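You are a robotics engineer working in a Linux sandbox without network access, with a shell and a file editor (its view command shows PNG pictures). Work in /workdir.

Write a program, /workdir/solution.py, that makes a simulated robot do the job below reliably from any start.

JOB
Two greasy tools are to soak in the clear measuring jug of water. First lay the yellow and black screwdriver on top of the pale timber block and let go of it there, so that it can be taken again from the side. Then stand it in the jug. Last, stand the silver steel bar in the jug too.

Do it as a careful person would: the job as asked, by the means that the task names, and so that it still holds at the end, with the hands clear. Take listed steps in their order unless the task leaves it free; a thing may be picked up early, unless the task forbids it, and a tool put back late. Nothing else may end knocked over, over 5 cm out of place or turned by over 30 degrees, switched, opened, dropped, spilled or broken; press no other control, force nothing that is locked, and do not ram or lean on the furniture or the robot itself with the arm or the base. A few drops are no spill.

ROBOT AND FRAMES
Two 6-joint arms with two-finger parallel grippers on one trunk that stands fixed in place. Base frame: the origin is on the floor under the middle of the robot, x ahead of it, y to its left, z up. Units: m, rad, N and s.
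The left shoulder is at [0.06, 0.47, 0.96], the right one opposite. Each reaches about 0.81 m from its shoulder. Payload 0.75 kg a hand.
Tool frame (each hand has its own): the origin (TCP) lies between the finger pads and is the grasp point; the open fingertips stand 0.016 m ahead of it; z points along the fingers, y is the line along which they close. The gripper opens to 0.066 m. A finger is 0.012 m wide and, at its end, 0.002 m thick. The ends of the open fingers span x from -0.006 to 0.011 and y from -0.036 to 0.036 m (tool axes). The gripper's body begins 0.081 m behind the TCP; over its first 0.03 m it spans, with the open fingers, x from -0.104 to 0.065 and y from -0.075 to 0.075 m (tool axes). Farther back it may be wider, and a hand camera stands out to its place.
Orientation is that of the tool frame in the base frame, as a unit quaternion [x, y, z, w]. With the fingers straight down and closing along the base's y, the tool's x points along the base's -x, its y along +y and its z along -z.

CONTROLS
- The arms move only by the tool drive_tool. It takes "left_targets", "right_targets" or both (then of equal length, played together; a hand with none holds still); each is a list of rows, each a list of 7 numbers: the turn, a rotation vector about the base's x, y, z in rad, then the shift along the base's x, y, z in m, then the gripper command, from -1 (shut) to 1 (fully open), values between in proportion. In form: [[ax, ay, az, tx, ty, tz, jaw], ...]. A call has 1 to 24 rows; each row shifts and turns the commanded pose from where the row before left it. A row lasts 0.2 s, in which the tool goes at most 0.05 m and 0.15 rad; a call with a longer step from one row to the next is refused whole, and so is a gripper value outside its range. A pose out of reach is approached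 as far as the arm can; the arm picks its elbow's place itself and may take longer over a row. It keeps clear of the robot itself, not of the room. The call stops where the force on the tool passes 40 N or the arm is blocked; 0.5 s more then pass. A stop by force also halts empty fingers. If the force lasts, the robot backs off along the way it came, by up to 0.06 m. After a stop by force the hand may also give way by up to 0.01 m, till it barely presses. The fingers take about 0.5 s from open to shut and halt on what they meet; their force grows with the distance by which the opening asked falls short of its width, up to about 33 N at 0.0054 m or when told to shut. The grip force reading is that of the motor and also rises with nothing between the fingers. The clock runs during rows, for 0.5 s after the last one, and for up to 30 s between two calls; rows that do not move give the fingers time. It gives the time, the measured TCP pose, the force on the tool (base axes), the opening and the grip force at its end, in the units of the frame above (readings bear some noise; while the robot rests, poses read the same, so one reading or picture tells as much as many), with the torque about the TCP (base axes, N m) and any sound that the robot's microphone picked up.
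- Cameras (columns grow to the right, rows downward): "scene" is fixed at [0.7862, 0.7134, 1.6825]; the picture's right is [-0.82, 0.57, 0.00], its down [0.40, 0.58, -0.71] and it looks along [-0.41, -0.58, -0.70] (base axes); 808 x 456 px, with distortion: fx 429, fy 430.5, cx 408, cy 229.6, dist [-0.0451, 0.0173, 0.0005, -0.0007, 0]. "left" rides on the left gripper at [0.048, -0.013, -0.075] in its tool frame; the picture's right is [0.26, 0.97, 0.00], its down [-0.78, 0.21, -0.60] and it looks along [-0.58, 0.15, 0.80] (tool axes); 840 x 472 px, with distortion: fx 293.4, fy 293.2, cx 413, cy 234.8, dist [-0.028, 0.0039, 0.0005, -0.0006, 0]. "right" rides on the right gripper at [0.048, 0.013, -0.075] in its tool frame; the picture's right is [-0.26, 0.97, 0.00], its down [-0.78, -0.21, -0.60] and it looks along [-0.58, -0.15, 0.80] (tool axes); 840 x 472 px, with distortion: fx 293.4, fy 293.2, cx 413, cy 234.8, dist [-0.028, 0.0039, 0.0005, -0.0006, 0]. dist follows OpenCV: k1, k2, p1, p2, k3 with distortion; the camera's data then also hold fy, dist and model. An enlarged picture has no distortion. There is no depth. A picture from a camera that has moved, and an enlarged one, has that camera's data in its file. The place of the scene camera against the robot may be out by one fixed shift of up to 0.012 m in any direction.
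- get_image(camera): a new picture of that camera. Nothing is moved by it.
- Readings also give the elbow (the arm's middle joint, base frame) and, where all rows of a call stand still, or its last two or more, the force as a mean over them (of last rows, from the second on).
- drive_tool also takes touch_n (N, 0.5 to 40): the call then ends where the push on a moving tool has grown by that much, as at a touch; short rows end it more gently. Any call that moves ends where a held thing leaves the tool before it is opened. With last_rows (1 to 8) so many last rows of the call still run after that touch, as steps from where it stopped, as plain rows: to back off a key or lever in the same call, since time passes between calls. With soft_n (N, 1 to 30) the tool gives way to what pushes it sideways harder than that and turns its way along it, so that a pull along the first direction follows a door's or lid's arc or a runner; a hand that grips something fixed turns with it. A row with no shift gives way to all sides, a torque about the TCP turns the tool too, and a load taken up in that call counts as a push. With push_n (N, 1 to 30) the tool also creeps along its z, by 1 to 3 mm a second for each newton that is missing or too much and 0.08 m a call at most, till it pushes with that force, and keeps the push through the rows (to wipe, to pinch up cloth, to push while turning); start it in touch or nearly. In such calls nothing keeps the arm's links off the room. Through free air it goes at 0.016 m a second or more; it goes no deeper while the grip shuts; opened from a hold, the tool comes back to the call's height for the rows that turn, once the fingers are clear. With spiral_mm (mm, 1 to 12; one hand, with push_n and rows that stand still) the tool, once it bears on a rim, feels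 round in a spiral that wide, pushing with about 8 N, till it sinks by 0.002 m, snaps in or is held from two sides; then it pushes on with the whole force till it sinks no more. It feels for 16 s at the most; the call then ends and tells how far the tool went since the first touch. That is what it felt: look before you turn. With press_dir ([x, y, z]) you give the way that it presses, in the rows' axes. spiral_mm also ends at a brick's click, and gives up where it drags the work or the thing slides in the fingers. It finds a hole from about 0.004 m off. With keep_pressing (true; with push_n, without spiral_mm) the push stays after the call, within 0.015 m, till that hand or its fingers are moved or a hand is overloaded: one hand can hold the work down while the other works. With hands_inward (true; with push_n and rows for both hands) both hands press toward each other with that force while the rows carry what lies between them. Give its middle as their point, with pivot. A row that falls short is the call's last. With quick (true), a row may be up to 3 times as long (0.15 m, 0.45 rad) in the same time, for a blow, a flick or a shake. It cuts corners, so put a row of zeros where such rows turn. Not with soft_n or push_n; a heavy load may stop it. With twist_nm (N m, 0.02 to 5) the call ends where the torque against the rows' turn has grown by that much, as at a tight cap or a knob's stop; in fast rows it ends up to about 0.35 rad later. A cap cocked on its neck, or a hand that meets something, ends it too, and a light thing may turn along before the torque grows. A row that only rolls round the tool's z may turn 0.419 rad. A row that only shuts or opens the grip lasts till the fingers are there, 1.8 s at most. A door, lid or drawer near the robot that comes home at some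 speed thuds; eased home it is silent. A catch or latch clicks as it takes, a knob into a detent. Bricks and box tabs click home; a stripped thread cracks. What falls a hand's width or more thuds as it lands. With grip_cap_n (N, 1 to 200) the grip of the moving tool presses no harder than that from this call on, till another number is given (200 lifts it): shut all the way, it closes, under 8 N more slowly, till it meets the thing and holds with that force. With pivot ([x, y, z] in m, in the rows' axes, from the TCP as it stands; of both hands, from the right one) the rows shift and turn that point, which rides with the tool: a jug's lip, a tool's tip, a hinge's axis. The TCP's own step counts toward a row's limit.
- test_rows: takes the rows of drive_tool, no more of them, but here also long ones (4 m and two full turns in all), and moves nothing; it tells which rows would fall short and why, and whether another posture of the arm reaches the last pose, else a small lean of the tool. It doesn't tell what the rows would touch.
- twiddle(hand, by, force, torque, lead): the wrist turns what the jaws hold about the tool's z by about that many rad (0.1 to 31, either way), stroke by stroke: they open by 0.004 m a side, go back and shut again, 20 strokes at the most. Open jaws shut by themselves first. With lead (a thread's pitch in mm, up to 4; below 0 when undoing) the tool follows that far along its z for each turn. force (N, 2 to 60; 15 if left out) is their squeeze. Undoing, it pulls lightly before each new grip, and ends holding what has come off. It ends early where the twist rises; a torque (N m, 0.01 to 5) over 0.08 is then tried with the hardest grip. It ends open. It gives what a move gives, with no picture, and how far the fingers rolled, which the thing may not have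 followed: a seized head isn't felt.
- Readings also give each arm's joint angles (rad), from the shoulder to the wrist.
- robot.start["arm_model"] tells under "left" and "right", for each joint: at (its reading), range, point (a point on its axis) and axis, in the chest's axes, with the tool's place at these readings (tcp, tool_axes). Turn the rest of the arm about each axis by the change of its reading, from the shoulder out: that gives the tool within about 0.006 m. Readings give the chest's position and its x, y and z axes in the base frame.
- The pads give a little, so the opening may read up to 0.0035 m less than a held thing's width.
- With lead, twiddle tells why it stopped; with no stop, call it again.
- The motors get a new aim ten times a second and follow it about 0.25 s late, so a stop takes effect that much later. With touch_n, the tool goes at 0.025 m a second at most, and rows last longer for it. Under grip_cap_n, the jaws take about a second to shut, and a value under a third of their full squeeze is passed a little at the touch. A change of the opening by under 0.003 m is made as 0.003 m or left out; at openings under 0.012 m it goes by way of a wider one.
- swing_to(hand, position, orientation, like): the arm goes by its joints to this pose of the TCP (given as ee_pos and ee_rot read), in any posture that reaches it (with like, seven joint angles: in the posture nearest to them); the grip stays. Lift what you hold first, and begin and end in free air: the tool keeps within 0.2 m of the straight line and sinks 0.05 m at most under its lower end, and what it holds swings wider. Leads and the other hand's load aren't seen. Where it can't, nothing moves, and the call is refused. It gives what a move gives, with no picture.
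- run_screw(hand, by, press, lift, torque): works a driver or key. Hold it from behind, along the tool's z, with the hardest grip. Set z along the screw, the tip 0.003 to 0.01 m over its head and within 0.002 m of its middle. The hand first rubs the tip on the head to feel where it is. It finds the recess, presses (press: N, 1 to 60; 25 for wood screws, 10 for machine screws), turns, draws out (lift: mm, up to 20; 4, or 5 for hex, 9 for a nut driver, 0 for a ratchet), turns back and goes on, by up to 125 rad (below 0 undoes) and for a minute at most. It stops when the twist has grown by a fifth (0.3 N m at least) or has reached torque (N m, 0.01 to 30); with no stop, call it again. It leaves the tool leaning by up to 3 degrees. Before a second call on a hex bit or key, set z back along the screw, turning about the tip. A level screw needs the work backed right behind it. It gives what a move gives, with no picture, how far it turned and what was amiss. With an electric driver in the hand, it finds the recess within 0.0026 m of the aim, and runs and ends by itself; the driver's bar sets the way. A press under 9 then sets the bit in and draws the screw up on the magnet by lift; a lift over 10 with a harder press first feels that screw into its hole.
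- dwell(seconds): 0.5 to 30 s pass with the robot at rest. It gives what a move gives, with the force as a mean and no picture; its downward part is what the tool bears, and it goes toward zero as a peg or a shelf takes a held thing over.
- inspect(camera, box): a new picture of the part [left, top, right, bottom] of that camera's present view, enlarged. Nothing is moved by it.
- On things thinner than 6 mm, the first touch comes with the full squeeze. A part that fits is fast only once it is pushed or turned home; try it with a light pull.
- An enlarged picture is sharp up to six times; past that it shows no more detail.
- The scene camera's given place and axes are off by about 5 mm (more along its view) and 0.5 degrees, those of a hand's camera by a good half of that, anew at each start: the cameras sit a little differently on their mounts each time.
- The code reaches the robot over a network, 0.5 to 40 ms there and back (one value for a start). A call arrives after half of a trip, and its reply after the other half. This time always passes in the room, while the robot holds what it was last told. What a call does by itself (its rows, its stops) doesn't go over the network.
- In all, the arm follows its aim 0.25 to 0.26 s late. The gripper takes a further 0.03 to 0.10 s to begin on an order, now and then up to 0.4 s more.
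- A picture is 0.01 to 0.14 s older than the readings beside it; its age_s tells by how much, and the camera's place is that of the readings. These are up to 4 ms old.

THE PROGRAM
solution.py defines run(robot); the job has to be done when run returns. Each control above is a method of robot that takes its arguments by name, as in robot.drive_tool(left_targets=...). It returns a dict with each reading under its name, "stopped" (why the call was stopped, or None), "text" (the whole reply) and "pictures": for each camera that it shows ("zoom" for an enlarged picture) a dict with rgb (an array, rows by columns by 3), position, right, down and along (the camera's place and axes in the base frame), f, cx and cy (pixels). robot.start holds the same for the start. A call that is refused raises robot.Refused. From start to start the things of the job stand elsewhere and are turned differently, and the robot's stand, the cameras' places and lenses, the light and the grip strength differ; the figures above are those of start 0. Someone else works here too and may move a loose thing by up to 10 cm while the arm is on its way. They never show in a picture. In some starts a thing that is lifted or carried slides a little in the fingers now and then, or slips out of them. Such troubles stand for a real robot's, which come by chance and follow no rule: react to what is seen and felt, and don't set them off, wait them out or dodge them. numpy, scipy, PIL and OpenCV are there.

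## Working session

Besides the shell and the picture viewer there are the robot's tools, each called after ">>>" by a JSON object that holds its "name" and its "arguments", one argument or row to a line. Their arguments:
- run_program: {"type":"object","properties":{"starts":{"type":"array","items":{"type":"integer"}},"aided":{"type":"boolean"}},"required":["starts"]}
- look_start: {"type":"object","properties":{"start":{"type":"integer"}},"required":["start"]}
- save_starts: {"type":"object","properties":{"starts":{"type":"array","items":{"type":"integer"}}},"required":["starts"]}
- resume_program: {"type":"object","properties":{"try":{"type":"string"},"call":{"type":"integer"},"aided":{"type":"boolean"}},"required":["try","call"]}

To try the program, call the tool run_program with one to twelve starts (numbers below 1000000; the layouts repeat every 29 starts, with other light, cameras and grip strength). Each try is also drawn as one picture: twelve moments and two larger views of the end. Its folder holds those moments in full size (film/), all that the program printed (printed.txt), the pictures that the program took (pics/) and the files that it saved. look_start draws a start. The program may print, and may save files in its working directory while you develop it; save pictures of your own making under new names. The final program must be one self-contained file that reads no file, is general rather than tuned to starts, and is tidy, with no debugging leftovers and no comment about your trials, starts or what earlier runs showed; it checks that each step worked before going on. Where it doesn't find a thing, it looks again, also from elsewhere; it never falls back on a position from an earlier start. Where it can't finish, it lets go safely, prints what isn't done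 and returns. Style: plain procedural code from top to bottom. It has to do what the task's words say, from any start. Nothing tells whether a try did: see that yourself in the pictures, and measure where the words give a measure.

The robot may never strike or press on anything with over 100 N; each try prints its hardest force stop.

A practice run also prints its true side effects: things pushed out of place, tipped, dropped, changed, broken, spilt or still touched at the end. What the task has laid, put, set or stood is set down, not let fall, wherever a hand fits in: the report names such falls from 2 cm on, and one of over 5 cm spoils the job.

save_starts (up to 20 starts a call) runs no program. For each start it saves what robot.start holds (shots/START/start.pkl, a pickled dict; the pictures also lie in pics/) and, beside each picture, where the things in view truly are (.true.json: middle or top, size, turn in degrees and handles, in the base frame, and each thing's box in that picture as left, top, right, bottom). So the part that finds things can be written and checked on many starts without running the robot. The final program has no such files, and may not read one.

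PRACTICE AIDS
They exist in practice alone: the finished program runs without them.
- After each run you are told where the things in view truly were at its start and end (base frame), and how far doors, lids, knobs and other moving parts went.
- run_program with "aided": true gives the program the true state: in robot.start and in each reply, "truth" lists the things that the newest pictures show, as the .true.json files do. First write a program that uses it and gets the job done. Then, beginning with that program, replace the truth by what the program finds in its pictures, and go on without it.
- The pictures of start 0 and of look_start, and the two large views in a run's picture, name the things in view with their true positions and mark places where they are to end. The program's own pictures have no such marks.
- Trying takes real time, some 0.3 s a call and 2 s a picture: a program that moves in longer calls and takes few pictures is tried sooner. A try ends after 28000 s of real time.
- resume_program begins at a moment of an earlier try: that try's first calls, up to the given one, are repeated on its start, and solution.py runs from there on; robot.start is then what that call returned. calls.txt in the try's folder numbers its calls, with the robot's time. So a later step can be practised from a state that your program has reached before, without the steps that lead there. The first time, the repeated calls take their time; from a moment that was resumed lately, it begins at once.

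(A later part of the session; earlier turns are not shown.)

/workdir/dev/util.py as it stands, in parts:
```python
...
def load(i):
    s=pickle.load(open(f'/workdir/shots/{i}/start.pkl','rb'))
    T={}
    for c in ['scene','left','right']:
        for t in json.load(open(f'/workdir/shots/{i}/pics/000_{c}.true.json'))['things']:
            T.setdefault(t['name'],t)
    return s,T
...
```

View /workdir/pics/a.png

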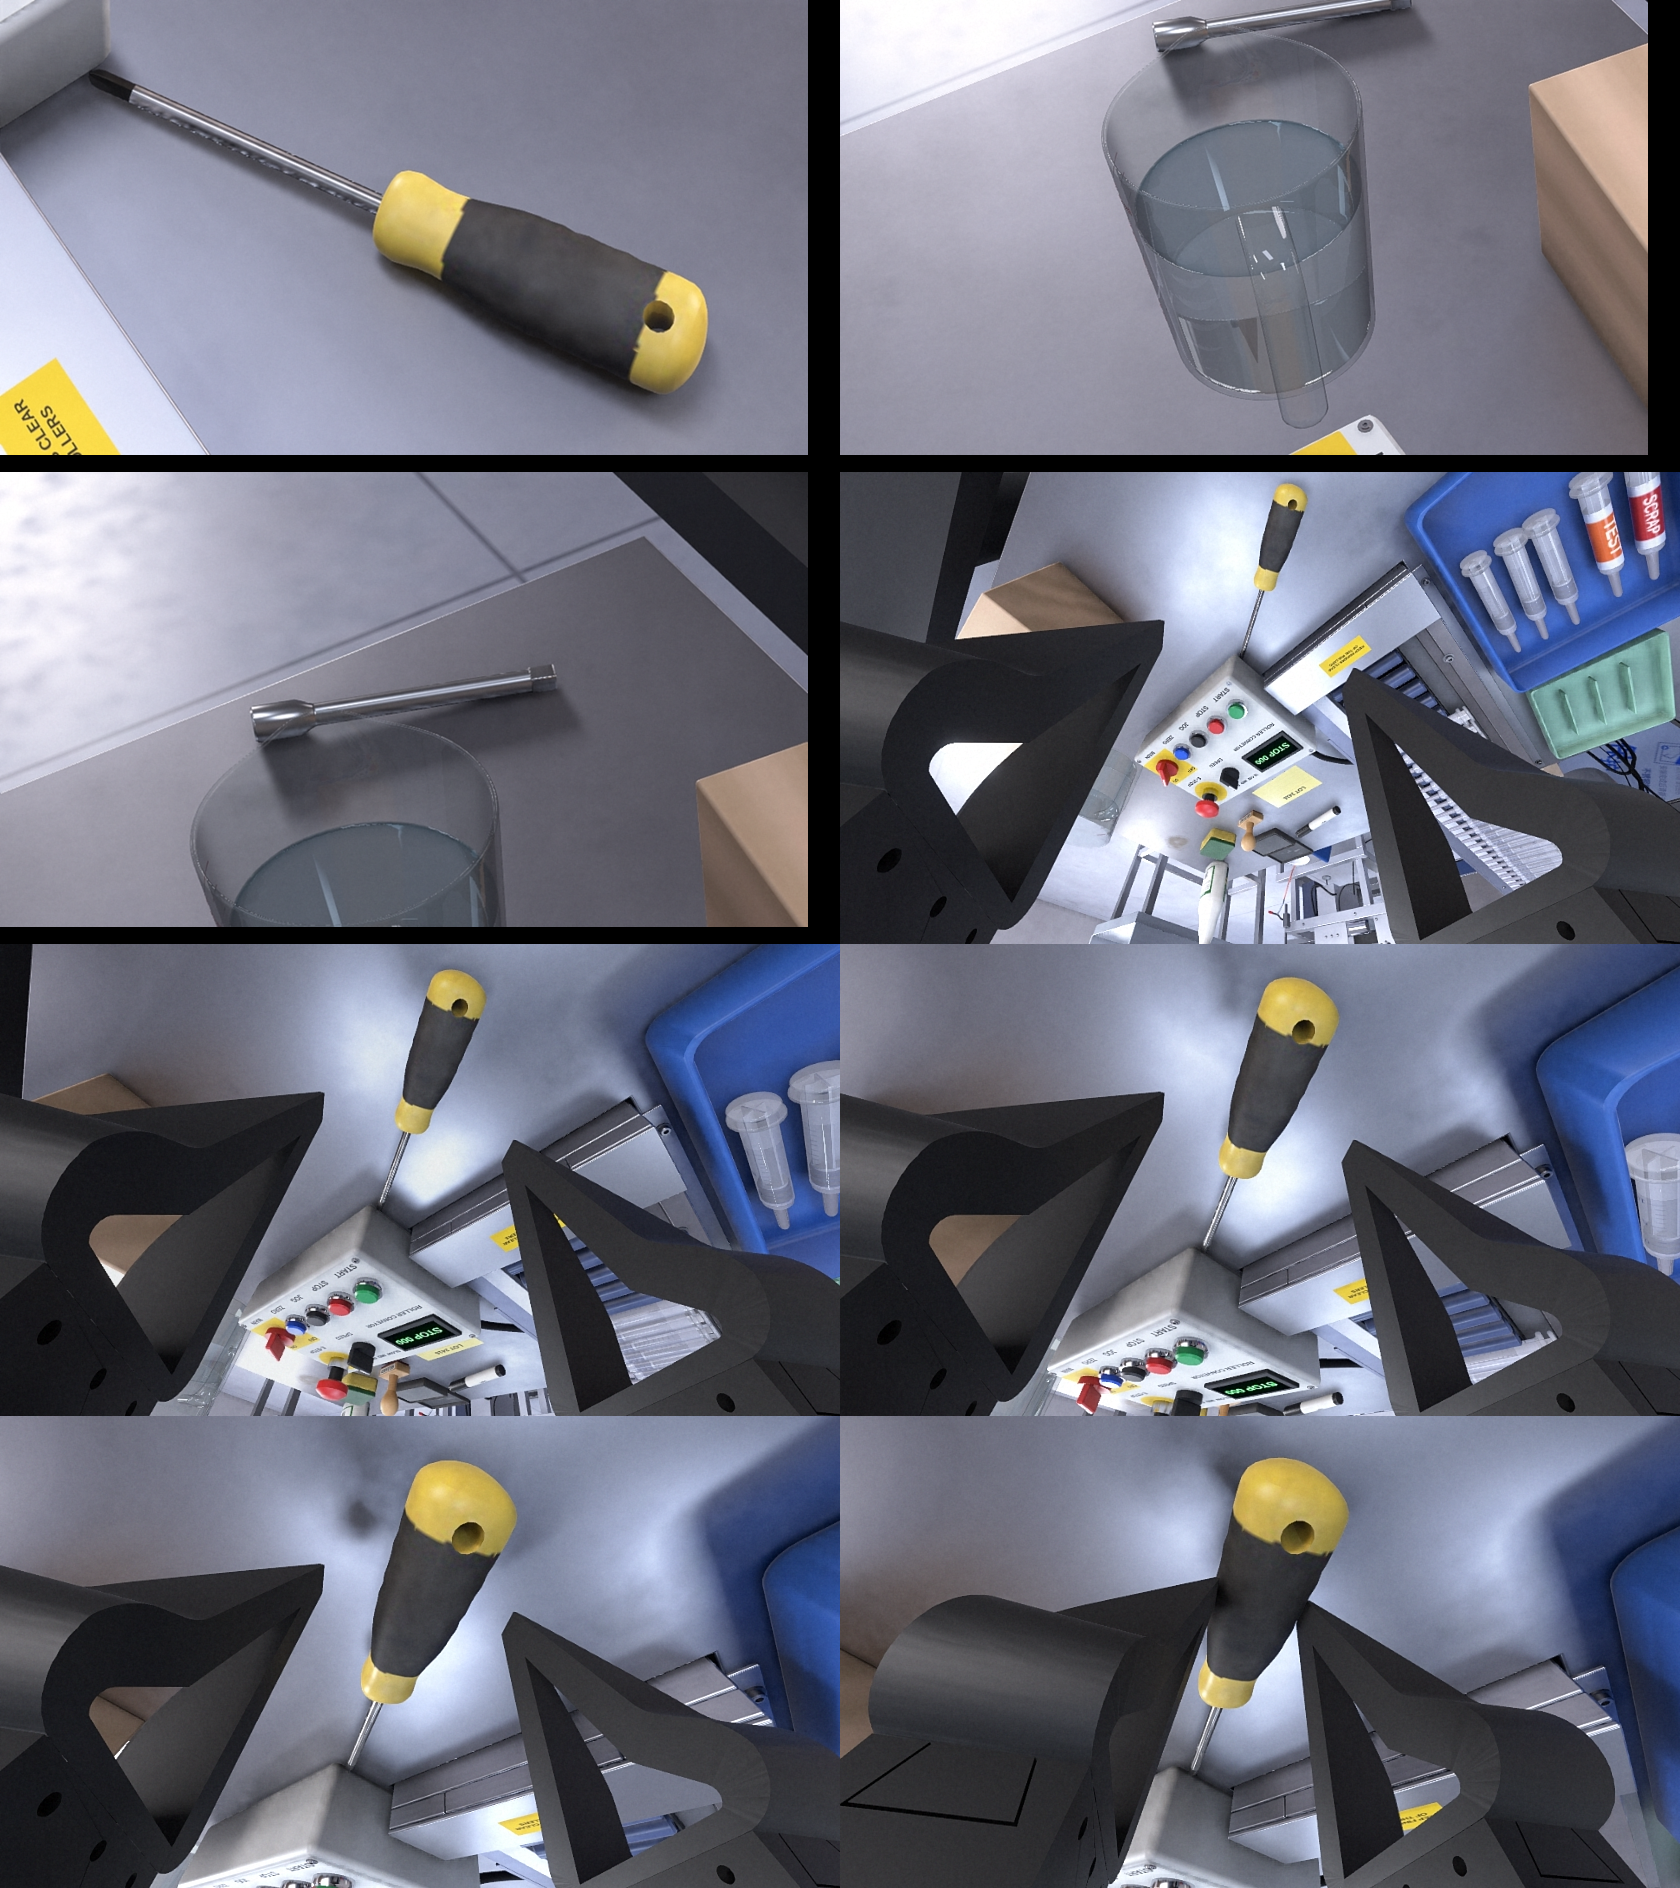

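```bash
cd /workdir; cat > solution.py <<'E'
import numpy as np, pickle, time
from scipy.spatial.transform import Rotation as Rot
LOG=[]
def rz(a): c,s=np.cos(a),np.sin(a); return np.array([[c,-s,0],[s,c,0],[0,0,1]])
def ry(a): c,s=np.cos(a),np.sin(a); return np.array([[c,0,s],[0,1,0],[-s,0,c]])
def fk(hand,q):
    sg=1 if hand=='right' else -1
    R=rz(sg*q[0])@ry(q[1]); p=np.array([.06,-.47*sg,.96])+R@[.0596,0,.3]
    R=R@ry(q[3]); p=p+R@[0,0,.3]
    R=R@rz(sg*q[4])@ry(q[5])@rz(sg*q[6]); return p+R@[0,0,.1997],R
def down(yaw):
    x=np.array([np.cos(yaw),np.sin(yaw),0]); z=np.array([0,0,-1.]); return np.stack([x,np.cross(z,x),z],1)
def run(robot):
    s=robot.start
    LOG.append(('start',s))
    cmd={h:[np.array(s[h+'_ee_pos']),Rot.from_quat(s[h+'_ee_rot'])] for h in('left','right')}
    def go(h,p,R,jaw,tag,step=.03,**k):
        R=Rot.from_matrix(R); d=np.array(p)-cmd[h][0]; a=(R*cmd[h][1].inv()).as_rotvec()
        n=max(1,int(np.ceil(max(np.linalg.norm(d)/step,np.linalg.norm(a)/.14))))
        r=robot.drive_tool(**{h+'_targets':[[*(a/n),*(d/n),jaw]]*n},**k)
        cmd[h]=[np.array(p),R]
        print(tag,r['stopped'],np.round(p,4),'err',np.round(np.array(r[h+'_ee_pos'])-p,4),r[h+'_ft_force'],r[h+'_opening'])
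        LOG.append((tag,r)); return r
    r=s
    rng=np.random.default_rng(1)
    for h,n in(('left','cross screwdriver'),('right','extension bar')):
        for z in(1.15,.93,.88):
            t=[x for x in r['truth'] if x['name']==n][0]
            c=np.array(t['handles'][0] if h=='left' else t['centre'])
            yaw=np.radians(t['yaw']); yaw+=np.pi*(np.cos(yaw)>0)
            r=go(h,[c[0],c[1],z-(.006 if h=='right' else .01)],down(yaw),1,'over')
        go(h,cmd[h][0],down(yaw),-1,'shut')
        r=go(h,[c[0],c[1],1.15],down(yaw),-1,'lift')
        home=(r[h+'_ee_pos'],r[h+'_ee_rot'],r[h+'_joint angles'])
        k=0
        while k<50:
            q=[rng.uniform(0,.9),rng.uniform(-.5,.9),0,rng.uniform(.5,1.9),rng.uniform(-1.2,1.2),rng.uniform(.2,1.9),rng.uniform(-2.9,2.9)]
            p,R=fk(h,q)
            if not 1.17<p[2]<1.35 or R[2,2]>0.1: continue
            try: r=robot.swing_to(hand=h,position=list(p),orientation=list(Rot.from_matrix(R).as_quat()),like=q)
            except robot.Refused as e: print('refused',e); k+=.2; continue
            r=robot.dwell(seconds=.5)
            r['q']=q; LOG.append(('pose_'+h,r)); k+=1
            print(r['clock'],r['stopped'],np.round(np.array(r[h+'_joint angles'])-q,3),r[h+'_opening'])
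        r=robot.swing_to(hand=h,position=home[0],orientation=home[1],like=home[2])
    pickle.dump(LOG,open('log.pkl','wb'))
E
```

```text
(no output)
```

>>> {"name": "run_program", "arguments": {
  "starts": [0,2,14,24],
  "aided": true
}}

```text
start 0: the program ran to its end; ended at 323 s after 249 calls; force stops 0; side effects: screwdriver is still touched; extension bar is still touched; picture: runs/004_start0/film.png
truly, at the start (base frame, m): cross screwdriver middle [0.505, 0.441, 0.875], turned -62.0 degrees; small pale timber block middle [0.353, 0.15, 0.92], turned -97.0 degrees; measuring jug middle [0.54, -0.005, 0.932], turned 74.0 degrees; extension bar middle [0.423, -0.23, 0.869], turned 161.0 degrees; counter zero button middle [0.582, 0.194, 0.929], slid to -0.0 (shut 0.0, open 0.004); jog button middle [0.582, 0.236, 0.929], slid to -0.0 (shut 0.0, open 0.004); line main switch middle [0.588, 0.142, 0.932], turned to 90.0 degrees (shut 0.0, open 90.0); conveyor stop button middle [0.582, 0.278, 0.929], slid to -0.0 (shut 0.0, open 0.004); conveyor start button middle [0.582, 0.32, 0.929], slid to -0.0 (shut 0.0, open 0.004)
truly, at the end (base frame, m): cross screwdriver middle [0.503, 0.447, 1.127], turned -63.0 degrees; small pale timber block middle [0.353, 0.15, 0.92], turned -97.0 degrees; measuring jug middle [0.54, -0.005, 0.932], turned 74.0 degrees; extension bar middle [0.421, -0.227, 1.132], turned 161.0 degrees; conveyor start button middle [0.582, 0.32, 0.929], slid to -0.0 (shut 0.0, open 0.004); conveyor stop button middle [0.582, 0.278, 0.929], slid to -0.0 (shut 0.0, open 0.004); jog button middle [0.582, 0.236, 0.929], slid to -0.0 (shut 0.0, open 0.004); counter zero button middle [0.582, 0.194, 0.929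], slid to -0.0 (shut 0.0, open 0.004); syringe plunger middle [0.686, 0.681, 0.876], slid to -0.0 (shut 0.0, open 0.066); blue tote tray middle [0.685, 0.685, 0.882], turned -90.0 degrees; speed dial middle [0.667, 0.21, 0.933], turned to 50.0 degrees (shut 0.0, open 100.0); syringe plunger middle [0.68, 0.722, 0.876], slid to -0.0 (shut 0.0, open 0.066); test syringe middle [0.701, 0.722, 0.875], turned 91.0 degrees; syringe plunger middle [0.683, 0.755, 0.876], slid to -0.0 (shut 0.0, open 0.066); line main switch middle [0.588, 0.142, 0.932], turned to 90.0 degrees (shut 0.0, open 90.0); syringe plunger middle [0.825, 0.49, 0.89], slid to -0.0 (shut 0.0, open 0.066)
truly, parts that move: counter zero button slides from 0 (shut) to 4 (open) mm: -0 at the start, -0 to -0 on the way, -0 at the end; jog button slides from 0 (shut) to 4 (open) mm: -0 at the start, -0 to -0 on the way, -0 at the end; line main switch turns from 0 (shut) to 90 (open) degrees: 90 at the start, 90 to 90 on the way, 90 at the end; conveyor stop button slides from 0 (shut) to 4 (open) mm: -0 at the start, -0 to -0 on the way, -0 at the end; conveyor start button slides from 0 (shut) to 4 (open) mm: -0 at the start, -0 to -0 on the way, -0 at the end; syringe plunger slides from 0 (shut) to 66 (open) mm: -0 at the start, -0 to -0 on the way, -0 at the end; speed dial turns from 0 (shut) to 100 (open) degrees: 50 at the start, 50 to 50 on the way, 50 at the end; conveyor emergency stop slides from 0 (shut) to 8 (open) mm: 0 at the start, 0 to 0 on the way, 0 at the end
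.005  0.011  0.002 -0.003] 0.0101
243.2 None [ 0.001  0.025  0.     0.003 -0.006  0.005 -0.003] 0.0101
refused it found no way there; nothing moved
246.8 None [ 0.     0.009  0.     0.012  0.009  0.005 -0.001] 0.0101
250.4 None [-0.002  0.008  0.     0.017 -0.003  0.001  0.003] 0.0101
254.1 None [-0.002  0.039  0.     0.002  0.023 -0.005 -0.02 ] 0.0101
257.5 None [-0.001  0.027  0.     0.    -0.008 -0.001 -0.004] 0.0101
261.0 None [-0.004  0.004  0.     0.019  0.003 -0.     0.002] 0.0101
265.8 None [ 0.003  0.003  0.     0.018 -0.011 -0.006 -0.002] 0.0101
269.1 None [-0.001  0.011  0.     0.004 -0.002  0.008 -0.001] 0.0101
272.2 None [ 0.001  0.037  0.     0.001 -0.002  0.009  0.008] 0.0101
275.1 None [ 0.002  0.008  0.     0.015  0.011 -0.     0.004] 0.0101
279.6 None [-0.005  0.032  0.     0.011 -0.007  0.004 -0.001] 0.0101
282.3 None [ 0.002  0.002  0.     0.014 -0.009 -0.007  0.004] 0.0101
285.8 None [ 0.004  0.03   0.     0.011 -0.015  0.014  0.015] 0.0101
289.4 None [ 0.002  0.     0.     0.018  0.013 -0.004 -0.003] 0.0101
291.7 None [ 0.003  0.027  0.     0.001  0.012 -0.005  0.003] 0.0101
refused it found no way there; nothing moved
refused it found no way there; nothing moved
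294.3 None [-0.001  0.007  0.     0.01   0.004  0.014 -0.005] 0.0101
297.0 None [ 0.     0.003  0.     0.016 -0.009 -0.002  0.007] 0.0101
refused it found no way there; nothing moved
300.0 None [ 0.005  0.023  0.     0.003 -0.016 -0.01   0.005] 0.0101
304.2 None [-0.003  0.017  0.     0.003 -0.009  0.007 -0.008] 0.0101
refused it found no way there; nothing moved
refused it found no way there; nothing moved
308.6 None [ 0.002  0.005  0.     0.013  0.009 -0.003  0.005] 0.0101
refused it found no way there; nothing moved
refused it found no way there; nothing moved
312.3 None [ 0.002  0.005  0.     0.02  -0.003 -0.004  0.001] 0.0101
refused it found no way there; nothing moved
refused it found no way there; nothing moved
refused it found no way there; nothing moved
refused it found no way there; nothing moved
315.5 None [-0.003  0.016  0.     0.004  0.004  0.001 -0.003] 0.0101
refused it found no way there; nothing moved
refused it found no way there; nothing moved
318.1 None [-0.004  0.006  0.     0.008 -0.     0.011  0.003] 0.0101
refused it found no way there; nothing moved
refused it found no way there; nothing moved
refused it found no way there; nothing moved
refused it found no way there; nothing moved
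320.9 None [-0.004  0.027  0.    -0.001 -0.009 -0.002  0.003] 0.0101

start 2: the program ran to its end; ended at 344 s after 236 calls; force stops 0; side effects: screwdriver is still touched; picture: runs/004_start2/film.png
truly, at the start (base frame, m): cross screwdriver middle [0.351, 0.388, 0.875], turned 71.0 degrees; small pale timber block middle [0.319, 0.128, 0.92], turned 156.0 degrees; measuring jug middle [0.569, -0.155, 0.932], turned -116.0 degrees; extension bar middle [0.268, -0.247, 0.869], turned 62.0 degrees; counter zero button middle [0.532, 0.144, 0.929], slid to -0.0 (shut 0.0, open 0.004); jog button middle [0.532, 0.186, 0.929], slid to -0.0 (shut 0.0, open 0.004); line main switch middle [0.538, 0.092, 0.932], turned to 90.0 degrees (shut 0.0, open 90.0); conveyor stop button middle [0.532, 0.228, 0.929], slid to -0.0 (shut 0.0, open 0.004); conveyor start button middle [0.532, 0.27, 0.929], slid to -0.0 (shut 0.0, open 0.004); speed dial middle [0.617, 0.16, 0.933], turned to 50.0 degrees (shut 0.0, open 100.0); conveyor emergency stop middle [0.63, 0.092, 0.951], slid to 0.0 (shut 0.0, open 0.008)
truly, at the end (base frame, m): cross screwdriver middle [0.339, 0.355, 1.124], turned 73.0 degrees; small pale timber block middle [0.319, 0.128, 0.92], turned 156.0 degrees; measuring jug middle [0.569, -0.155, 0.932], turned -116.0 degrees; extension bar middle [0.482, 0.682, 0.867], turned -86.0 degrees; conveyor start button middle [0.532, 0.27, 0.929], slid to -0.0 (shut 0.0, open 0.004); conveyor stop button middle [0.532, 0.228, 0.929], slid to -0.0 (shut 0.0, open 0.004); jog button middle [0.532, 0.186, 0.929], slid to -0.0 (shut 0.0, open 0.004); counter zero button middle [0.532, 0.144, 0.929], slid to -0.0 (shut 0.0, open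 0.004); line main switch middle [0.538, 0.092, 0.932], turned to 90.0 degrees (shut 0.0, open 90.0); speed dial middle [0.617, 0.16, 0.933], turned to 50.0 degrees (shut 0.0, open 100.0); conveyor emergency stop middle [0.63, 0.092, 0.951], slid to 0.0 (shut 0.0, open 0.008)
truly, parts that move: counter zero button slides from 0 (shut) to 4 (open) mm: -0 at the start, -0 to -0 on the way, -0 at the end; jog button slides from 0 (shut) to 4 (open) mm: -0 at the start, -0 to -0 on the way, -0 at the end; line main switch turns from 0 (shut) to 90 (open) degrees: 90 at the start, 90 to 90 on the way, 90 at the end; conveyor stop button slides from 0 (shut) to 4 (open) mm: -0 at the start, -0 to -0 on the way, -0 at the end; conveyor start button slides from 0 (shut) to 4 (open) mm: -0 at the start, -0 to -0 on the way, -0 at the end; speed dial turns from 0 (shut) to 100 (open) degrees: 50 at the start, 50 to 50 on the way, 50 at the end; conveyor emergency stop slides from 0 (shut) to 8 (open) mm: 0 at the start, 0 to 0 on the way, 0 at the end; syringe plunger slides from 0 (shut) to 66 (open) mm: -0 at the start, -0 to -0 on the way, -0 at the end
.004  0.012  0.001 -0.014] 0.0
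225.4 None [ 0.     0.028  0.     0.001 -0.003 -0.004  0.005] 0.0
refused it found no way there; nothing moved
228.2 None [ 0.003  0.003  0.     0.011 -0.009  0.004 -0.004] 0.0
231.4 None [ 0.003  0.03   0.     0.01   0.003  0.002 -0.003] 0.0
234.8 None [ 0.002  0.001  0.     0.017 -0.003 -0.003  0.001] 0.0
237.9 None [-0.002  0.035  0.    -0.007  0.004  0.014 -0.007] 0.0
241.3 None [-0.003  0.003  0.     0.018  0.012  0.006 -0.012] 0.0
244.4 None [ 0.002  0.025  0.    -0.003 -0.01   0.001 -0.   ] 0.0
248.6 None [-0.     0.024  0.    -0.001  0.013  0.005 -0.014] 0.0
251.9 None [-0.001  0.005  0.     0.016 -0.003 -0.002  0.004] 0.0
255.9 None [-0.004  0.019  0.     0.    -0.006 -0.003 -0.007] 0.0
259.4 None [ 0.003  0.002  0.     0.011  0.006  0.001 -0.002] 0.0
refused it found no way there; nothing moved
refused it found no way there; nothing moved
262.4 None [-0.     0.026  0.    -0.006 -0.007  0.012  0.006] 0.0
266.6 None [ 0.001 -0.005  0.     0.015  0.004 -0.003 -0.001] 0.0
269.3 None [0.002 0.004 0.    0.015 0.011 0.005 0.001] 0.0
272.6 None [-0.002  0.005  0.     0.013 -0.019  0.007  0.019] 0.0
276.2 None [-0.002  0.037  0.    -0.001  0.014  0.004 -0.012] 0.0
279.6 None [-0.002  0.024  0.     0.    -0.005 -0.002 -0.004] 0.0
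283.1 None [-0.002  0.002  0.     0.017 -0.001  0.006  0.007] 0.0
287.0 None [ 0.005  0.003  0.     0.012 -0.013 -0.003  0.005] 0.0
290.3 None [ 0.002  0.008  0.     0.004 -0.002  0.007 -0.001] 0.0
293.3 None [-0.004  0.033  0.    -0.005  0.018  0.007 -0.013] 0.0
296.3 None [0.002 0.007 0.    0.013 0.006 0.002 0.003] 0.0
300.1 None [-0.001  0.03   0.    -0.002 -0.01   0.005  0.002] 0.0
302.7 None [ 0.002  0.     0.     0.013 -0.009 -0.005 -0.001] 0.0
306.0 None [-0.001  0.026  0.    -0.001  0.013  0.014 -0.013] 0.0
309.1 None [-0.003  0.     0.     0.011  0.009 -0.001 -0.004] 0.0
311.4 None [ 0.002  0.023  0.    -0.001  0.012 -0.004  0.001] 0.0
refused it found no way there; nothing moved
315.9 None [ 0.003  0.004  0.     0.015 -0.006  0.003 -0.005] 0.0
319.0 None [ 0.001  0.033  0.     0.001  0.009 -0.005 -0.001] 0.0
321.6 None [ 0.002  0.021  0.     0.014 -0.007 -0.002 -0.001] 0.0
325.4 None [0.003 0.003 0.    0.012 0.006 0.006 0.006] 0.0
329.4 None [-0.003  0.013  0.    -0.    -0.011 -0.005 -0.002] 0.0
333.3 None [-0.003  0.019  0.     0.013 -0.004 -0.001 -0.008] 0.0
338.5 None [ 0.002 -0.001  0.     0.003  0.002  0.002 -0.004] 0.0
341.3 None [-0.002  0.006  0.     0.011  0.005  0.004 -0.007] 0.0

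start 14: the program ran to its end; ended at 326 s after 239 calls; force stops 0; side effects: screwdriver is still touched; extension bar is still touched; extension bar was dropped, not set down; picture: runs/004_start14/film.png
truly, at the start (base frame, m): cross screwdriver middle [0.391, 0.403, 0.875], turned -65.0 degrees; small pale timber block middle [0.355, 0.101, 0.92], turned -176.0 degrees; measuring jug middle [0.583, -0.095, 0.932], turned 29.0 degrees; extension bar middle [0.327, -0.217, 0.869], turned -153.0 degrees; jog button middle [0.532, 0.186, 0.929], slid to -0.0 (shut 0.0, open 0.004); counter zero button middle [0.532, 0.144, 0.929], slid to -0.0 (shut 0.0, open 0.004); conveyor stop button middle [0.532, 0.228, 0.929], slid to -0.0 (shut 0.0, open 0.004); conveyor start button middle [0.532, 0.27, 0.929], slid to -0.0 (shut 0.0, open 0.004); line main switch middle [0.538, 0.092, 0.932], turned to 90.0 degrees (shut 0.0, open 90.0); speed dial middle [0.617, 0.16, 0.933], turned to 50.0 degrees (shut 0.0, open 100.0); conveyor emergency stop middle [0.63, 0.092, 0.951], slid to 0.0 (shut 0.0, open 0.008)
truly, at the end (base frame, m): cross screwdriver middle [0.362, 0.461, 1.06], turned 124.0 degrees; small pale timber block middle [0.355, 0.101, 0.92], turned -176.0 degrees; measuring jug middle [0.583, -0.095, 0.932], turned 29.0 degrees; extension bar middle [0.088, -0.105, 0.84], turned 51.0 degrees; conveyor start button middle [0.532, 0.27, 0.929], slid to -0.0 (shut 0.0, open 0.004); conveyor stop button middle [0.532, 0.228, 0.929], slid to -0.0 (shut 0.0, open 0.004); jog button middle [0.532, 0.186, 0.929], slid to -0.0 (shut 0.0, open 0.004); syringe plunger middle [0.633, 0.603, 0.876], slid to -0.0 (shut 0.0, open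 0.066); counter zero button middle [0.532, 0.144, 0.929], slid to -0.0 (shut 0.0, open 0.004); syringe middle [0.654, 0.603, 0.875], turned 97.0 degrees; syringe plunger middle [0.636, 0.631, 0.876], slid to -0.0 (shut 0.0, open 0.066); line main switch middle [0.538, 0.092, 0.932], turned to 90.0 degrees (shut 0.0, open 90.0); blue tote tray middle [0.635, 0.635, 0.882], turned -90.0 degrees; syringe middle [0.657, 0.631, 0.875], turned 91.0 degrees; syringe plunger middle [0.63, 0.672, 0.876], slid to -0.0 (shut 0.0, open 0.066); speed dial middle [0.617, 0.16, 0.933], turned to 50.0 degrees (shut 0.0, open 100.0)
truly, parts that move: jog button slides from 0 (shut) to 4 (open) mm: -0 at the start, -0 to -0 on the way, -0 at the end; counter zero button slides from 0 (shut) to 4 (open) mm: -0 at the start, -0 to -0 on the way, -0 at the end; conveyor stop button slides from 0 (shut) to 4 (open) mm: -0 at the start, -0 to -0 on the way, -0 at the end; conveyor start button slides from 0 (shut) to 4 (open) mm: -0 at the start, -0 to -0 on the way, -0 at the end; line main switch turns from 0 (shut) to 90 (open) degrees: 90 at the start, 90 to 90 on the way, 90 at the end; speed dial turns from 0 (shut) to 100 (open) degrees: 50 at the start, 50 to 50 on the way, 50 at the end; conveyor emergency stop slides from 0 (shut) to 8 (open) mm: 0 at the start, 0 to 0 on the way, 0 at the end; syringe plunger slides from 0 (shut) to 66 (open) mm: -0 at the start, -0 to -0 on the way, -0 at the end
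.003 -0.001] 0.01
refused it found no way there; nothing moved
221.3 None [0.002 0.034 0.    0.003 0.004 0.008 0.004] 0.01
224.6 None [-0.004  0.007  0.     0.016  0.015  0.008 -0.015] 0.01
228.5 None [ 0.004  0.025  0.     0.011 -0.013 -0.003 -0.   ] 0.01
refused it found no way there; nothing moved
232.2 None [-0.003  0.009  0.     0.009  0.009  0.005 -0.007] 0.01
refused it found no way there; nothing moved
refused it found no way there; nothing moved
234.8 None [ 0.004  0.044  0.     0.003  0.003  0.002 -0.003] 0.01
237.3 None [0.001 0.008 0.    0.005 0.006 0.004 0.001] 0.01
240.4 None [-0.     0.026  0.     0.001 -0.006  0.012 -0.001] 0.01
refused it found no way there; nothing moved
243.9 None [ 0.     0.007  0.     0.013  0.013 -0.002 -0.005] 0.01
247.4 None [-0.004  0.008  0.     0.011 -0.001  0.008 -0.004] 0.01
251.1 None [-0.     0.041  0.     0.002  0.005  0.004 -0.005] 0.01
254.5 None [ 0.001  0.027  0.    -0.002 -0.015 -0.002 -0.001] 0.01
258.0 None [-0.002  0.004  0.     0.014  0.018  0.011 -0.012] 0.01
262.8 None [ 0.003  0.005  0.     0.014 -0.013 -0.003  0.   ] 0.01
266.0 None [-0.003  0.006  0.     0.011  0.003  0.008 -0.005] 0.01
269.1 None [-0.003  0.037  0.     0.002  0.007  0.005  0.001] 0.01
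272.0 None [ 0.     0.01   0.     0.008  0.014  0.002 -0.001] 0.01
276.5 None [ 0.001  0.029  0.     0.011 -0.015  0.002  0.006] 0.01
279.1 None [ 0.     0.002  0.     0.013 -0.006 -0.005  0.004] 0.01
282.7 None [ 0.001  0.03   0.     0.015  0.013  0.012 -0.014] 0.01
286.2 None [ 0.002  0.002  0.     0.013  0.009 -0.002 -0.001] 0.01
288.4 None [ 0.002  0.025  0.     0.001  0.013 -0.007  0.006] 0.01
refused it found no way there; nothing moved
refused it found no way there; nothing moved
291.1 None [-0.003  0.005  0.     0.012  0.004  0.004 -0.005] 0.01
293.8 None [ 0.     0.002  0.     0.014 -0.009 -0.004  0.004] 0.01
refused it found no way there; nothing moved
296.7 None [ 0.002  0.025  0.    -0.    -0.018 -0.005  0.005] 0.01
299.2 None [-0.135  0.063  0.     0.137 -0.243 -0.424 -2.635] 0.0
302.5 None [ 0.    -0.001  0.     0.003  0.009  0.005 -0.004] 0.0
305.3 None [-0.002  0.006  0.     0.014  0.005  0.001 -0.004] 0.0
310.5 None [-0.003  0.033  0.    -0.001  0.006 -0.001 -0.002] 0.0
315.0 None [ 0.004  0.034  0.    -0.     0.     0.009  0.003] 0.0
317.8 None [-0.002  0.02   0.     0.017  0.    -0.006  0.006] 0.0
321.4 None [-0.     0.007  0.     0.01  -0.006  0.008 -0.003] 0.0
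324.2 None [-0.003  0.041  0.    -0.002  0.005  0.011  0.004] 0.0

start 24: the program ran to its end; ended at 363 s after 219 calls; force stops 1, the hardest at 40 N; side effects: none; picture: runs/004_start24/film.png
truly, at the start (base frame, m): cross screwdriver middle [0.381, 0.33, 0.875], turned -5.0 degrees; small pale timber block middle [0.343, 0.135, 0.92], turned 101.0 degrees; measuring jug middle [0.589, -0.036, 0.932], turned -156.0 degrees; extension bar middle [0.465, -0.256, 0.869], turned 4.0 degrees; line main switch middle [0.538, 0.142, 0.932], turned to 90.0 degrees (shut 0.0, open 90.0); counter zero button middle [0.532, 0.194, 0.929], slid to -0.0 (shut 0.0, open 0.004); jog button middle [0.532, 0.236, 0.929], slid to -0.0 (shut 0.0, open 0.004); conveyor stop button middle [0.532, 0.278, 0.929], slid to -0.0 (shut 0.0, open 0.004); conveyor start button middle [0.532, 0.32, 0.929], slid to -0.0 (shut 0.0, open 0.004); conveyor emergency stop middle [0.63, 0.142, 0.951], slid to 0.0 (shut 0.0, open 0.008)
truly, at the end (base frame, m): cross screwdriver middle [0.383, 0.329, 0.875], turned -4.0 degrees; small pale timber block middle [0.344, 0.134, 0.92], turned 101.0 degrees; measuring jug middle [0.589, -0.036, 0.932], turned -156.0 degrees; extension bar middle [0.46, -0.262, 0.869], turned 8.0 degrees; conveyor start button middle [0.532, 0.32, 0.929], slid to -0.0 (shut 0.0, open 0.004); conveyor stop button middle [0.532, 0.278, 0.929], slid to -0.0 (shut 0.0, open 0.004); jog button middle [0.532, 0.236, 0.929], slid to -0.0 (shut 0.0, open 0.004); counter zero button middle [0.532, 0.194, 0.929], slid to -0.0 (shut 0.0, open 0.004); loading table right drawer middle [0.367, 0.025, 0.742], slid to 0.0 (shut 0.0, open 0.34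); line main switch middle [0.538, 0.142, 0.932], turned to 90.0 degrees (shut 0.0, open 90.0); speed dial middle [0.617, 0.21, 0.933], turned to 50.0 degrees (shut 0.0, open 100.0); sponge middle [0.82, -0.08, 0.876]; conveyor emergency stop middle [0.63, 0.142, 0.951], slid to 0.0 (shut 0.0, open 0.008)
truly, parts that move: line main switch turns from 0 (shut) to 90 (open) degrees: 90 at the start, 90 to 90 on the way, 90 at the end; counter zero button slides from 0 (shut) to 4 (open) mm: -0 at the start, -0 to -0 on the way, -0 at the end; jog button slides from 0 (shut) to 4 (open) mm: -0 at the start, -0 to -0 on the way, -0 at the end; conveyor stop button slides from 0 (shut) to 4 (open) mm: -0 at the start, -0 to -0 on the way, -0 at the end; conveyor start button slides from 0 (shut) to 4 (open) mm: -0 at the start, -0 to -0 on the way, -0 at the end; conveyor emergency stop slides from 0 (shut) to 8 (open) mm: 0 at the start, 0 to 0 on the way, 0 at the end; speed dial turns from 0 (shut) to 100 (open) degrees: 50 at the start, 50 to 50 on the way, 50 at the end; loading table right drawer slides from 0 (shut) to 340 (open) mm: 0 at the start, 0 to 0 on the way, 0 at the end
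.018  0.     0.     0.001 -0.002 -0.003] 0.0
250.4 None [-0.002  0.002  0.    -0.004 -0.009  0.013  0.006] 0.0
253.8 None [ 0.002  0.007  0.     0.017 -0.007  0.004  0.005] 0.0
256.4 None [ 0.002  0.045  0.    -0.005 -0.003  0.004  0.007] 0.0
259.5 None [-0.     0.041  0.     0.012  0.001 -0.004 -0.006] 0.0
262.1 None [-0.001  0.034  0.    -0.004  0.002  0.009  0.003] 0.0
265.6 None [-0.003  0.024  0.     0.01  -0.008 -0.001 -0.003] 0.0
269.3 None [ 0.001  0.001  0.    -0.003  0.007  0.001 -0.   ] 0.0
272.6 None [-0.005  0.005  0.     0.013 -0.003  0.008  0.002] 0.0
276.5 None [-0.006  0.007  0.     0.013  0.007  0.006 -0.014] 0.0
280.2 None [ 0.003  0.033  0.    -0.007  0.028  0.01  -0.019] 0.0
283.5 None [ 0.     0.005  0.     0.007 -0.004  0.003  0.003] 0.0
287.0 None [0.004 0.03  0.    0.002 0.002 0.006 0.001] 0.0
289.7 None [-0.002  0.012  0.     0.005  0.003  0.005 -0.003] 0.0
292.1 None [-0.002  0.037  0.    -0.003  0.004  0.01  -0.008] 0.0
294.9 None [-0.003  0.019  0.     0.007  0.005  0.003 -0.007] 0.0
refused it found no way there; nothing moved
refused it found no way there; nothing moved
297.8 None [ 0.001  0.003  0.     0.012 -0.004  0.007  0.006] 0.0
302.1 None [ 0.001 -0.001  0.     0.023  0.007 -0.005 -0.007] 0.0
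306.4 None [-0.005  0.024  0.    -0.004 -0.003  0.002  0.003] 0.0
309.8 None [ 0.002  0.004  0.    -0.001  0.01   0.01  -0.009] 0.0
313.7 None [-0.002  0.028  0.     0.001  0.001 -0.005  0.007] 0.0
refused it found no way there; nothing moved
316.4 None [ 0.     0.002  0.     0.015 -0.004  0.004 -0.005] 0.0
319.7 None [ 0.001  0.03   0.     0.01   0.004  0.004 -0.004] 0.0
323.0 None [ 0.004  0.006  0.     0.008 -0.005  0.004  0.005] 0.0
326.2 None [-0.     0.032  0.    -0.004  0.     0.009 -0.003] 0.0
329.6 None [-0.001  0.005  0.     0.016 -0.025  0.006  0.025] 0.0
332.7 None [ 0.002  0.023  0.    -0.003 -0.012 -0.001 -0.   ] 0.0
336.9 None [-0.001  0.022  0.    -0.001  0.013 -0.    -0.016] 0.0
340.2 None [-0.001  0.007  0.     0.013  0.001 -0.    -0.001] 0.0
344.2 None [-0.002  0.022  0.    -0.007 -0.006  0.001 -0.007] 0.0
347.7 None [ 0.003 -0.001  0.     0.018  0.006 -0.004  0.005] 0.0
refused it found no way there; nothing moved
refused it found no way there; nothing moved
350.8 None [-0.002  0.023  0.    -0.002 -0.004  0.008  0.008] 0.0
355.0 None [ 0.001 -0.005  0.     0.015  0.004 -0.003 -0.001] 0.0
357.7 None [0.004 0.007 0.    0.008 0.006 0.01  0.006] 0.0
361.0 None [-0.002  0.007  0.     0.015 -0.01   0.008  0.012] 0.0
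```

```bash
cd /workdir/dev; python3 -c "
from util import *
from scipy.spatial.transform import Rotation as Rot
for s in (2,14,24):
  L=pickle.load(open(f'../runs/004_start{s}/log.pkl','rb'))
  h='left';k=0;last=None
  print(s)
  for t,r in L[1:]:
    if t=='over' and k>0: h='right';k=0
    x=[x for x in r['truth'] if ('screwd' if h=='left' else 'extension') in x['name']]
    x=x[0] if x else {}
    if t.startswith('pose'): k+=1
    if k<3 or abs(r[h+'_opening']-last)>.0008: print(' ',t,k,r['clock'],r['stopped'],r[h+'_ee_pos'],r[h+'_ft_force'],r[h+'_opening'],r[h+'_gripper_force'],x.get('handles',x.get('centre')),x.get('yaw'),x.get('tilt'))
    last=r[h+'_opening']
"
```

```text
2
  over 0 2.4 None [0.3341, 0.3343, 1.1396] [12.1, -5.6, 9.4] 0.066 0.1 [[0.333, 0.335, 0.875]] 71.0 0
  over 0 4.5 None [0.3313, 0.3371, 0.928] [1.1, -1.9, 6.8] 0.066 0.2 [[0.333, 0.335, 0.875]] 71.0 0
  over 0 5.4 None [0.3308, 0.3386, 0.8786] [2.2, -2.2, 6.9] 0.066 0.0 [[0.333, 0.335, 0.875]] 71.0 0
  shut 0 6.8 None [0.3307, 0.3389, 0.8772] [-3.4, -0.1, 4.5] 0.0312 32.9 [[0.329, 0.337, 0.876]] 69.0 1
  lift 0 9.3 None [0.3304, 0.3407, 1.1499] [-10.6, 5.0, -11.9] 0.0319 32.7 [[0.329, 0.339, 1.147]] 72.0 32
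  pose_left 1 12.6 None [0.4901, 0.3185, 1.2263] [13.8, -13.3, 7.3] 0.0315 33.0 [[0.492, 0.323, 1.221]] -13.0 56
  pose_left 2 15.7 None [0.5631, 0.6167, 1.2051] [0.7, -1.1, 5.7] 0.0315 32.8 [[0.564, 0.621, 1.198]] 106.0 44
  pose_left 15 61.2 None [0.6153, 0.4291, 1.2754] [18.4, -6.4, 8.3] 0.0271 27.8 [[0.6, 0.436, 1.274]] -21.0 74
  pose_left 16 66.0 None [0.3129, 0.0728, 1.1742] [-11.6, 7.8, -8.8] 0.026 31.9 [[0.328, 0.09, 1.182]] -132.0 19
  pose_left 21 85.5 None [0.3951, 0.1603, 1.2379] [12.0, -6.4, 6.5] 0.0246 27.8 [[0.377, 0.175, 1.251]] -21.0 113
  over 0 169.8 None [0.2668, -0.2491, 1.1421] [-8.9, -9.6, -9.7] 0.066 0.1 [0.268, -0.247, 0.869] 62.0 0
  over 0 171.9 None [0.2684, -0.2462, 0.9295] [-0.4, 1.6, 6.5] 0.066 0.1 [0.268, -0.247, 0.869] 62.0 0
  over 0 172.8 None [0.2677, -0.2475, 0.879] [1.6, 1.7, 5.5] 0.066 0.0 [0.268, -0.247, 0.869] 62.0 0
  shut 0 173.9 None [0.2672, -0.2472, 0.8768] [2.3, 4.0, 10.0] 0.0099 33.5 [0.268, -0.247, 0.869] 60.0 0
  lift 0 176.4 None [0.2666, -0.2466, 1.1479] [-8.0, -10.3, -12.9] 0.0101 33.3 [0.266, -0.246, 1.139] 61.0 4
  pose_right 1 179.3 None [0.5768, -0.3159, 1.2173] [-15.0, -3.2, -10.2] 0.0101 32.6 [0.587, -0.317, 1.21] -55.0 49
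  pose_right 2 181.9 None [0.543, -0.3749, 1.2187] [17.0, 4.3, 9.2] 0.0101 32.8 [0.557, -0.384, 1.207] -70.0 61
  pose_right 4 188.4 None [0.3525, 0.0524, 1.2572] [11.5, 16.3, 9.9] 0.0 23.2 [0.482, 0.682, 0.867] -86.0 130
14
  over 0 2.6 None [0.3671, 0.4571, 1.1396] [9.6, -1.4, 8.2] 0.066 0.1 [[0.367, 0.454, 0.875]] -65.0 0
  over 0 4.7 None [0.3645, 0.4579, 0.9277] [1.4, -0.4, 5.7] 0.066 0.1 [[0.367, 0.454, 0.875]] -65.0 0
  over 0 5.6 None [0.3663, 0.4585, 0.8791] [0.7, 0.2, 5.5] 0.066 0.0 [[0.367, 0.454, 0.875]] -65.0 0
  shut 0 6.5 None [0.3662, 0.4584, 0.8774] [-0.1, 0.4, 5.9] 0.0305 33.0 [[0.369, 0.455, 0.875]] -67.0 1
  lift 0 9.0 None [0.3633, 0.4541, 1.15] [-11.5, 0.0, -10.8] 0.032 32.8 [[0.366, 0.451, 1.14]] -60.0 44
  pose_left 1 12.2 None [0.4842, 0.3238, 1.2371] [-8.9, 11.6, -10.6] 0.032 32.8 [[0.493, 0.318, 1.248]] -4.0 57
  pose_left 2 15.3 None [0.5626, 0.6157, 1.2047] [1.2, -1.0, 5.6] 0.031 32.8 [[0.562, 0.62, 1.218]] 98.0 38
  over 0 167.5 None [0.3255, -0.2173, 1.1434] [-10.0, -9.5, -12.0] 0.066 0.0 [0.327, -0.217, 0.869] -153.0 0
  over 0 169.6 None [0.325, -0.2192, 0.9277] [0.8, 1.2, 5.0] 0.066 0.0 [0.327, -0.217, 0.869] -153.0 0
  over 0 170.5 None [0.3252, -0.2191, 0.8765] [2.5, 0.6, 9.1] 0.066 0.0 [0.327, -0.217, 0.869] -153.0 0
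  shut 0 171.6 None [0.3266, -0.2213, 0.8753] [-3.2, -6.5, 5.5] 0.0103 33.5 [0.328, -0.219, 0.869] -155.0 16
  lift 0 174.1 None [0.3237, -0.218, 1.1468] [-9.3, -10.1, -11.9] 0.0103 32.8 [0.324, -0.216, 1.139] -153.0 17
  pose_right 1 176.7 None [0.5769, -0.3153, 1.2169] [-16.5, -3.3, -11.3] 0.0103 32.8 [0.586, -0.316, 1.212] 137.0 63
  pose_right 2 179.3 None [0.5423, -0.3744, 1.2187] [15.6, 5.3, 7.0] 0.0103 33.2 [0.553, -0.381, 1.212] 126.0 61
  pose_right 40 299.2 None [0.2682, -0.2199, 1.1958] [-2.0, 1.2, 3.3] 0.0 22.8 [0.088, -0.105, 0.84] 51.0 90
24
  over 0 2.2 None [0.3273, 0.3343, 1.1397] [12.6, -6.7, 10.9] 0.066 0.1 [[0.325, 0.335, 0.875]] -5.0 0
  over 0 4.3 None [0.3254, 0.3383, 0.9278] [1.2, -1.1, 6.4] 0.066 0.0 [[0.325, 0.335, 0.875]] -5.0 0
  over 0 5.5 stopped in row 2 (left hand): the force on the tool passed its limit at 40 N (the readings are from after the stop); the commanded pose is now the measured one [0.3306, 0.335, 0.9022] [-4.4, 0.8, -2.8] 0.066 0.0 [[0.325, 0.335, 0.875]] -5.0 0
  shut 0 6.6 None [0.3314, 0.3355, 0.9061] [-3.4, 1.7, 5.1] 0.0 25.9 [[0.326, 0.331, 0.875]] -4.0 8
  lift 0 9.1 None [0.3316, 0.3369, 1.1837] [-10.8, 4.5, -13.8] 0.0 26.6 [[0.326, 0.333, 0.875]] -4.0 0
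  pose_left 1 12.1 None [0.4836, 0.3249, 1.238] [-10.8, 10.7, -9.6] 0.0 25.8 [[0.326, 0.333, 0.875]] -4.0 0
  pose_left 2 15.7 None [0.5149, 0.4724, 1.1667] [16.0, -3.7, 8.5] 0.0 25.1 [[0.326, 0.333, 0.875]] -4.0 0
  over 0 188.9 None [0.466, -0.2592, 1.1431] [-22.8, -11.8, -16.5] 0.066 0.0 [0.465, -0.256, 0.869] 4.0 0
  over 0 191.0 None [0.4651, -0.2561, 0.9267] [4.4, 1.6, 7.0] 0.066 0.1 [0.465, -0.256, 0.869] 4.0 0
  over 0 191.9 None [0.4655, -0.2555, 0.8794] [6.4, 3.1, 17.7] 0.0653 0.1 [0.465, -0.256, 0.869] 4.0 0
  shut 0 193.0 None [0.4641, -0.2512, 0.8773] [1.6, 2.7, 9.7] 0.0099 32.4 [0.464, -0.248, 0.869] 8.0 31
  lift 0 194.9 stopped in row 4 (right hand): the held thing left the tool; the commanded pose is now the measured one [0.463, -0.2558, 0.9587] [3.3, 2.2, 1.4] 0.0 26.3 [0.46, -0.262, 0.869] 8.0 0
  pose_right 1 197.9 None [0.4428, -0.001, 1.2445] [-1.0, -0.9, -8.1] 0.0 25.4 [0.46, -0.262, 0.869] 8.0 0
  pose_right 2 201.6 None [0.3704, -0.2148, 1.1997] [10.9, 9.5, 8.8] 0.0 26.2 [0.46, -0.262, 0.869] 8.0 0
```

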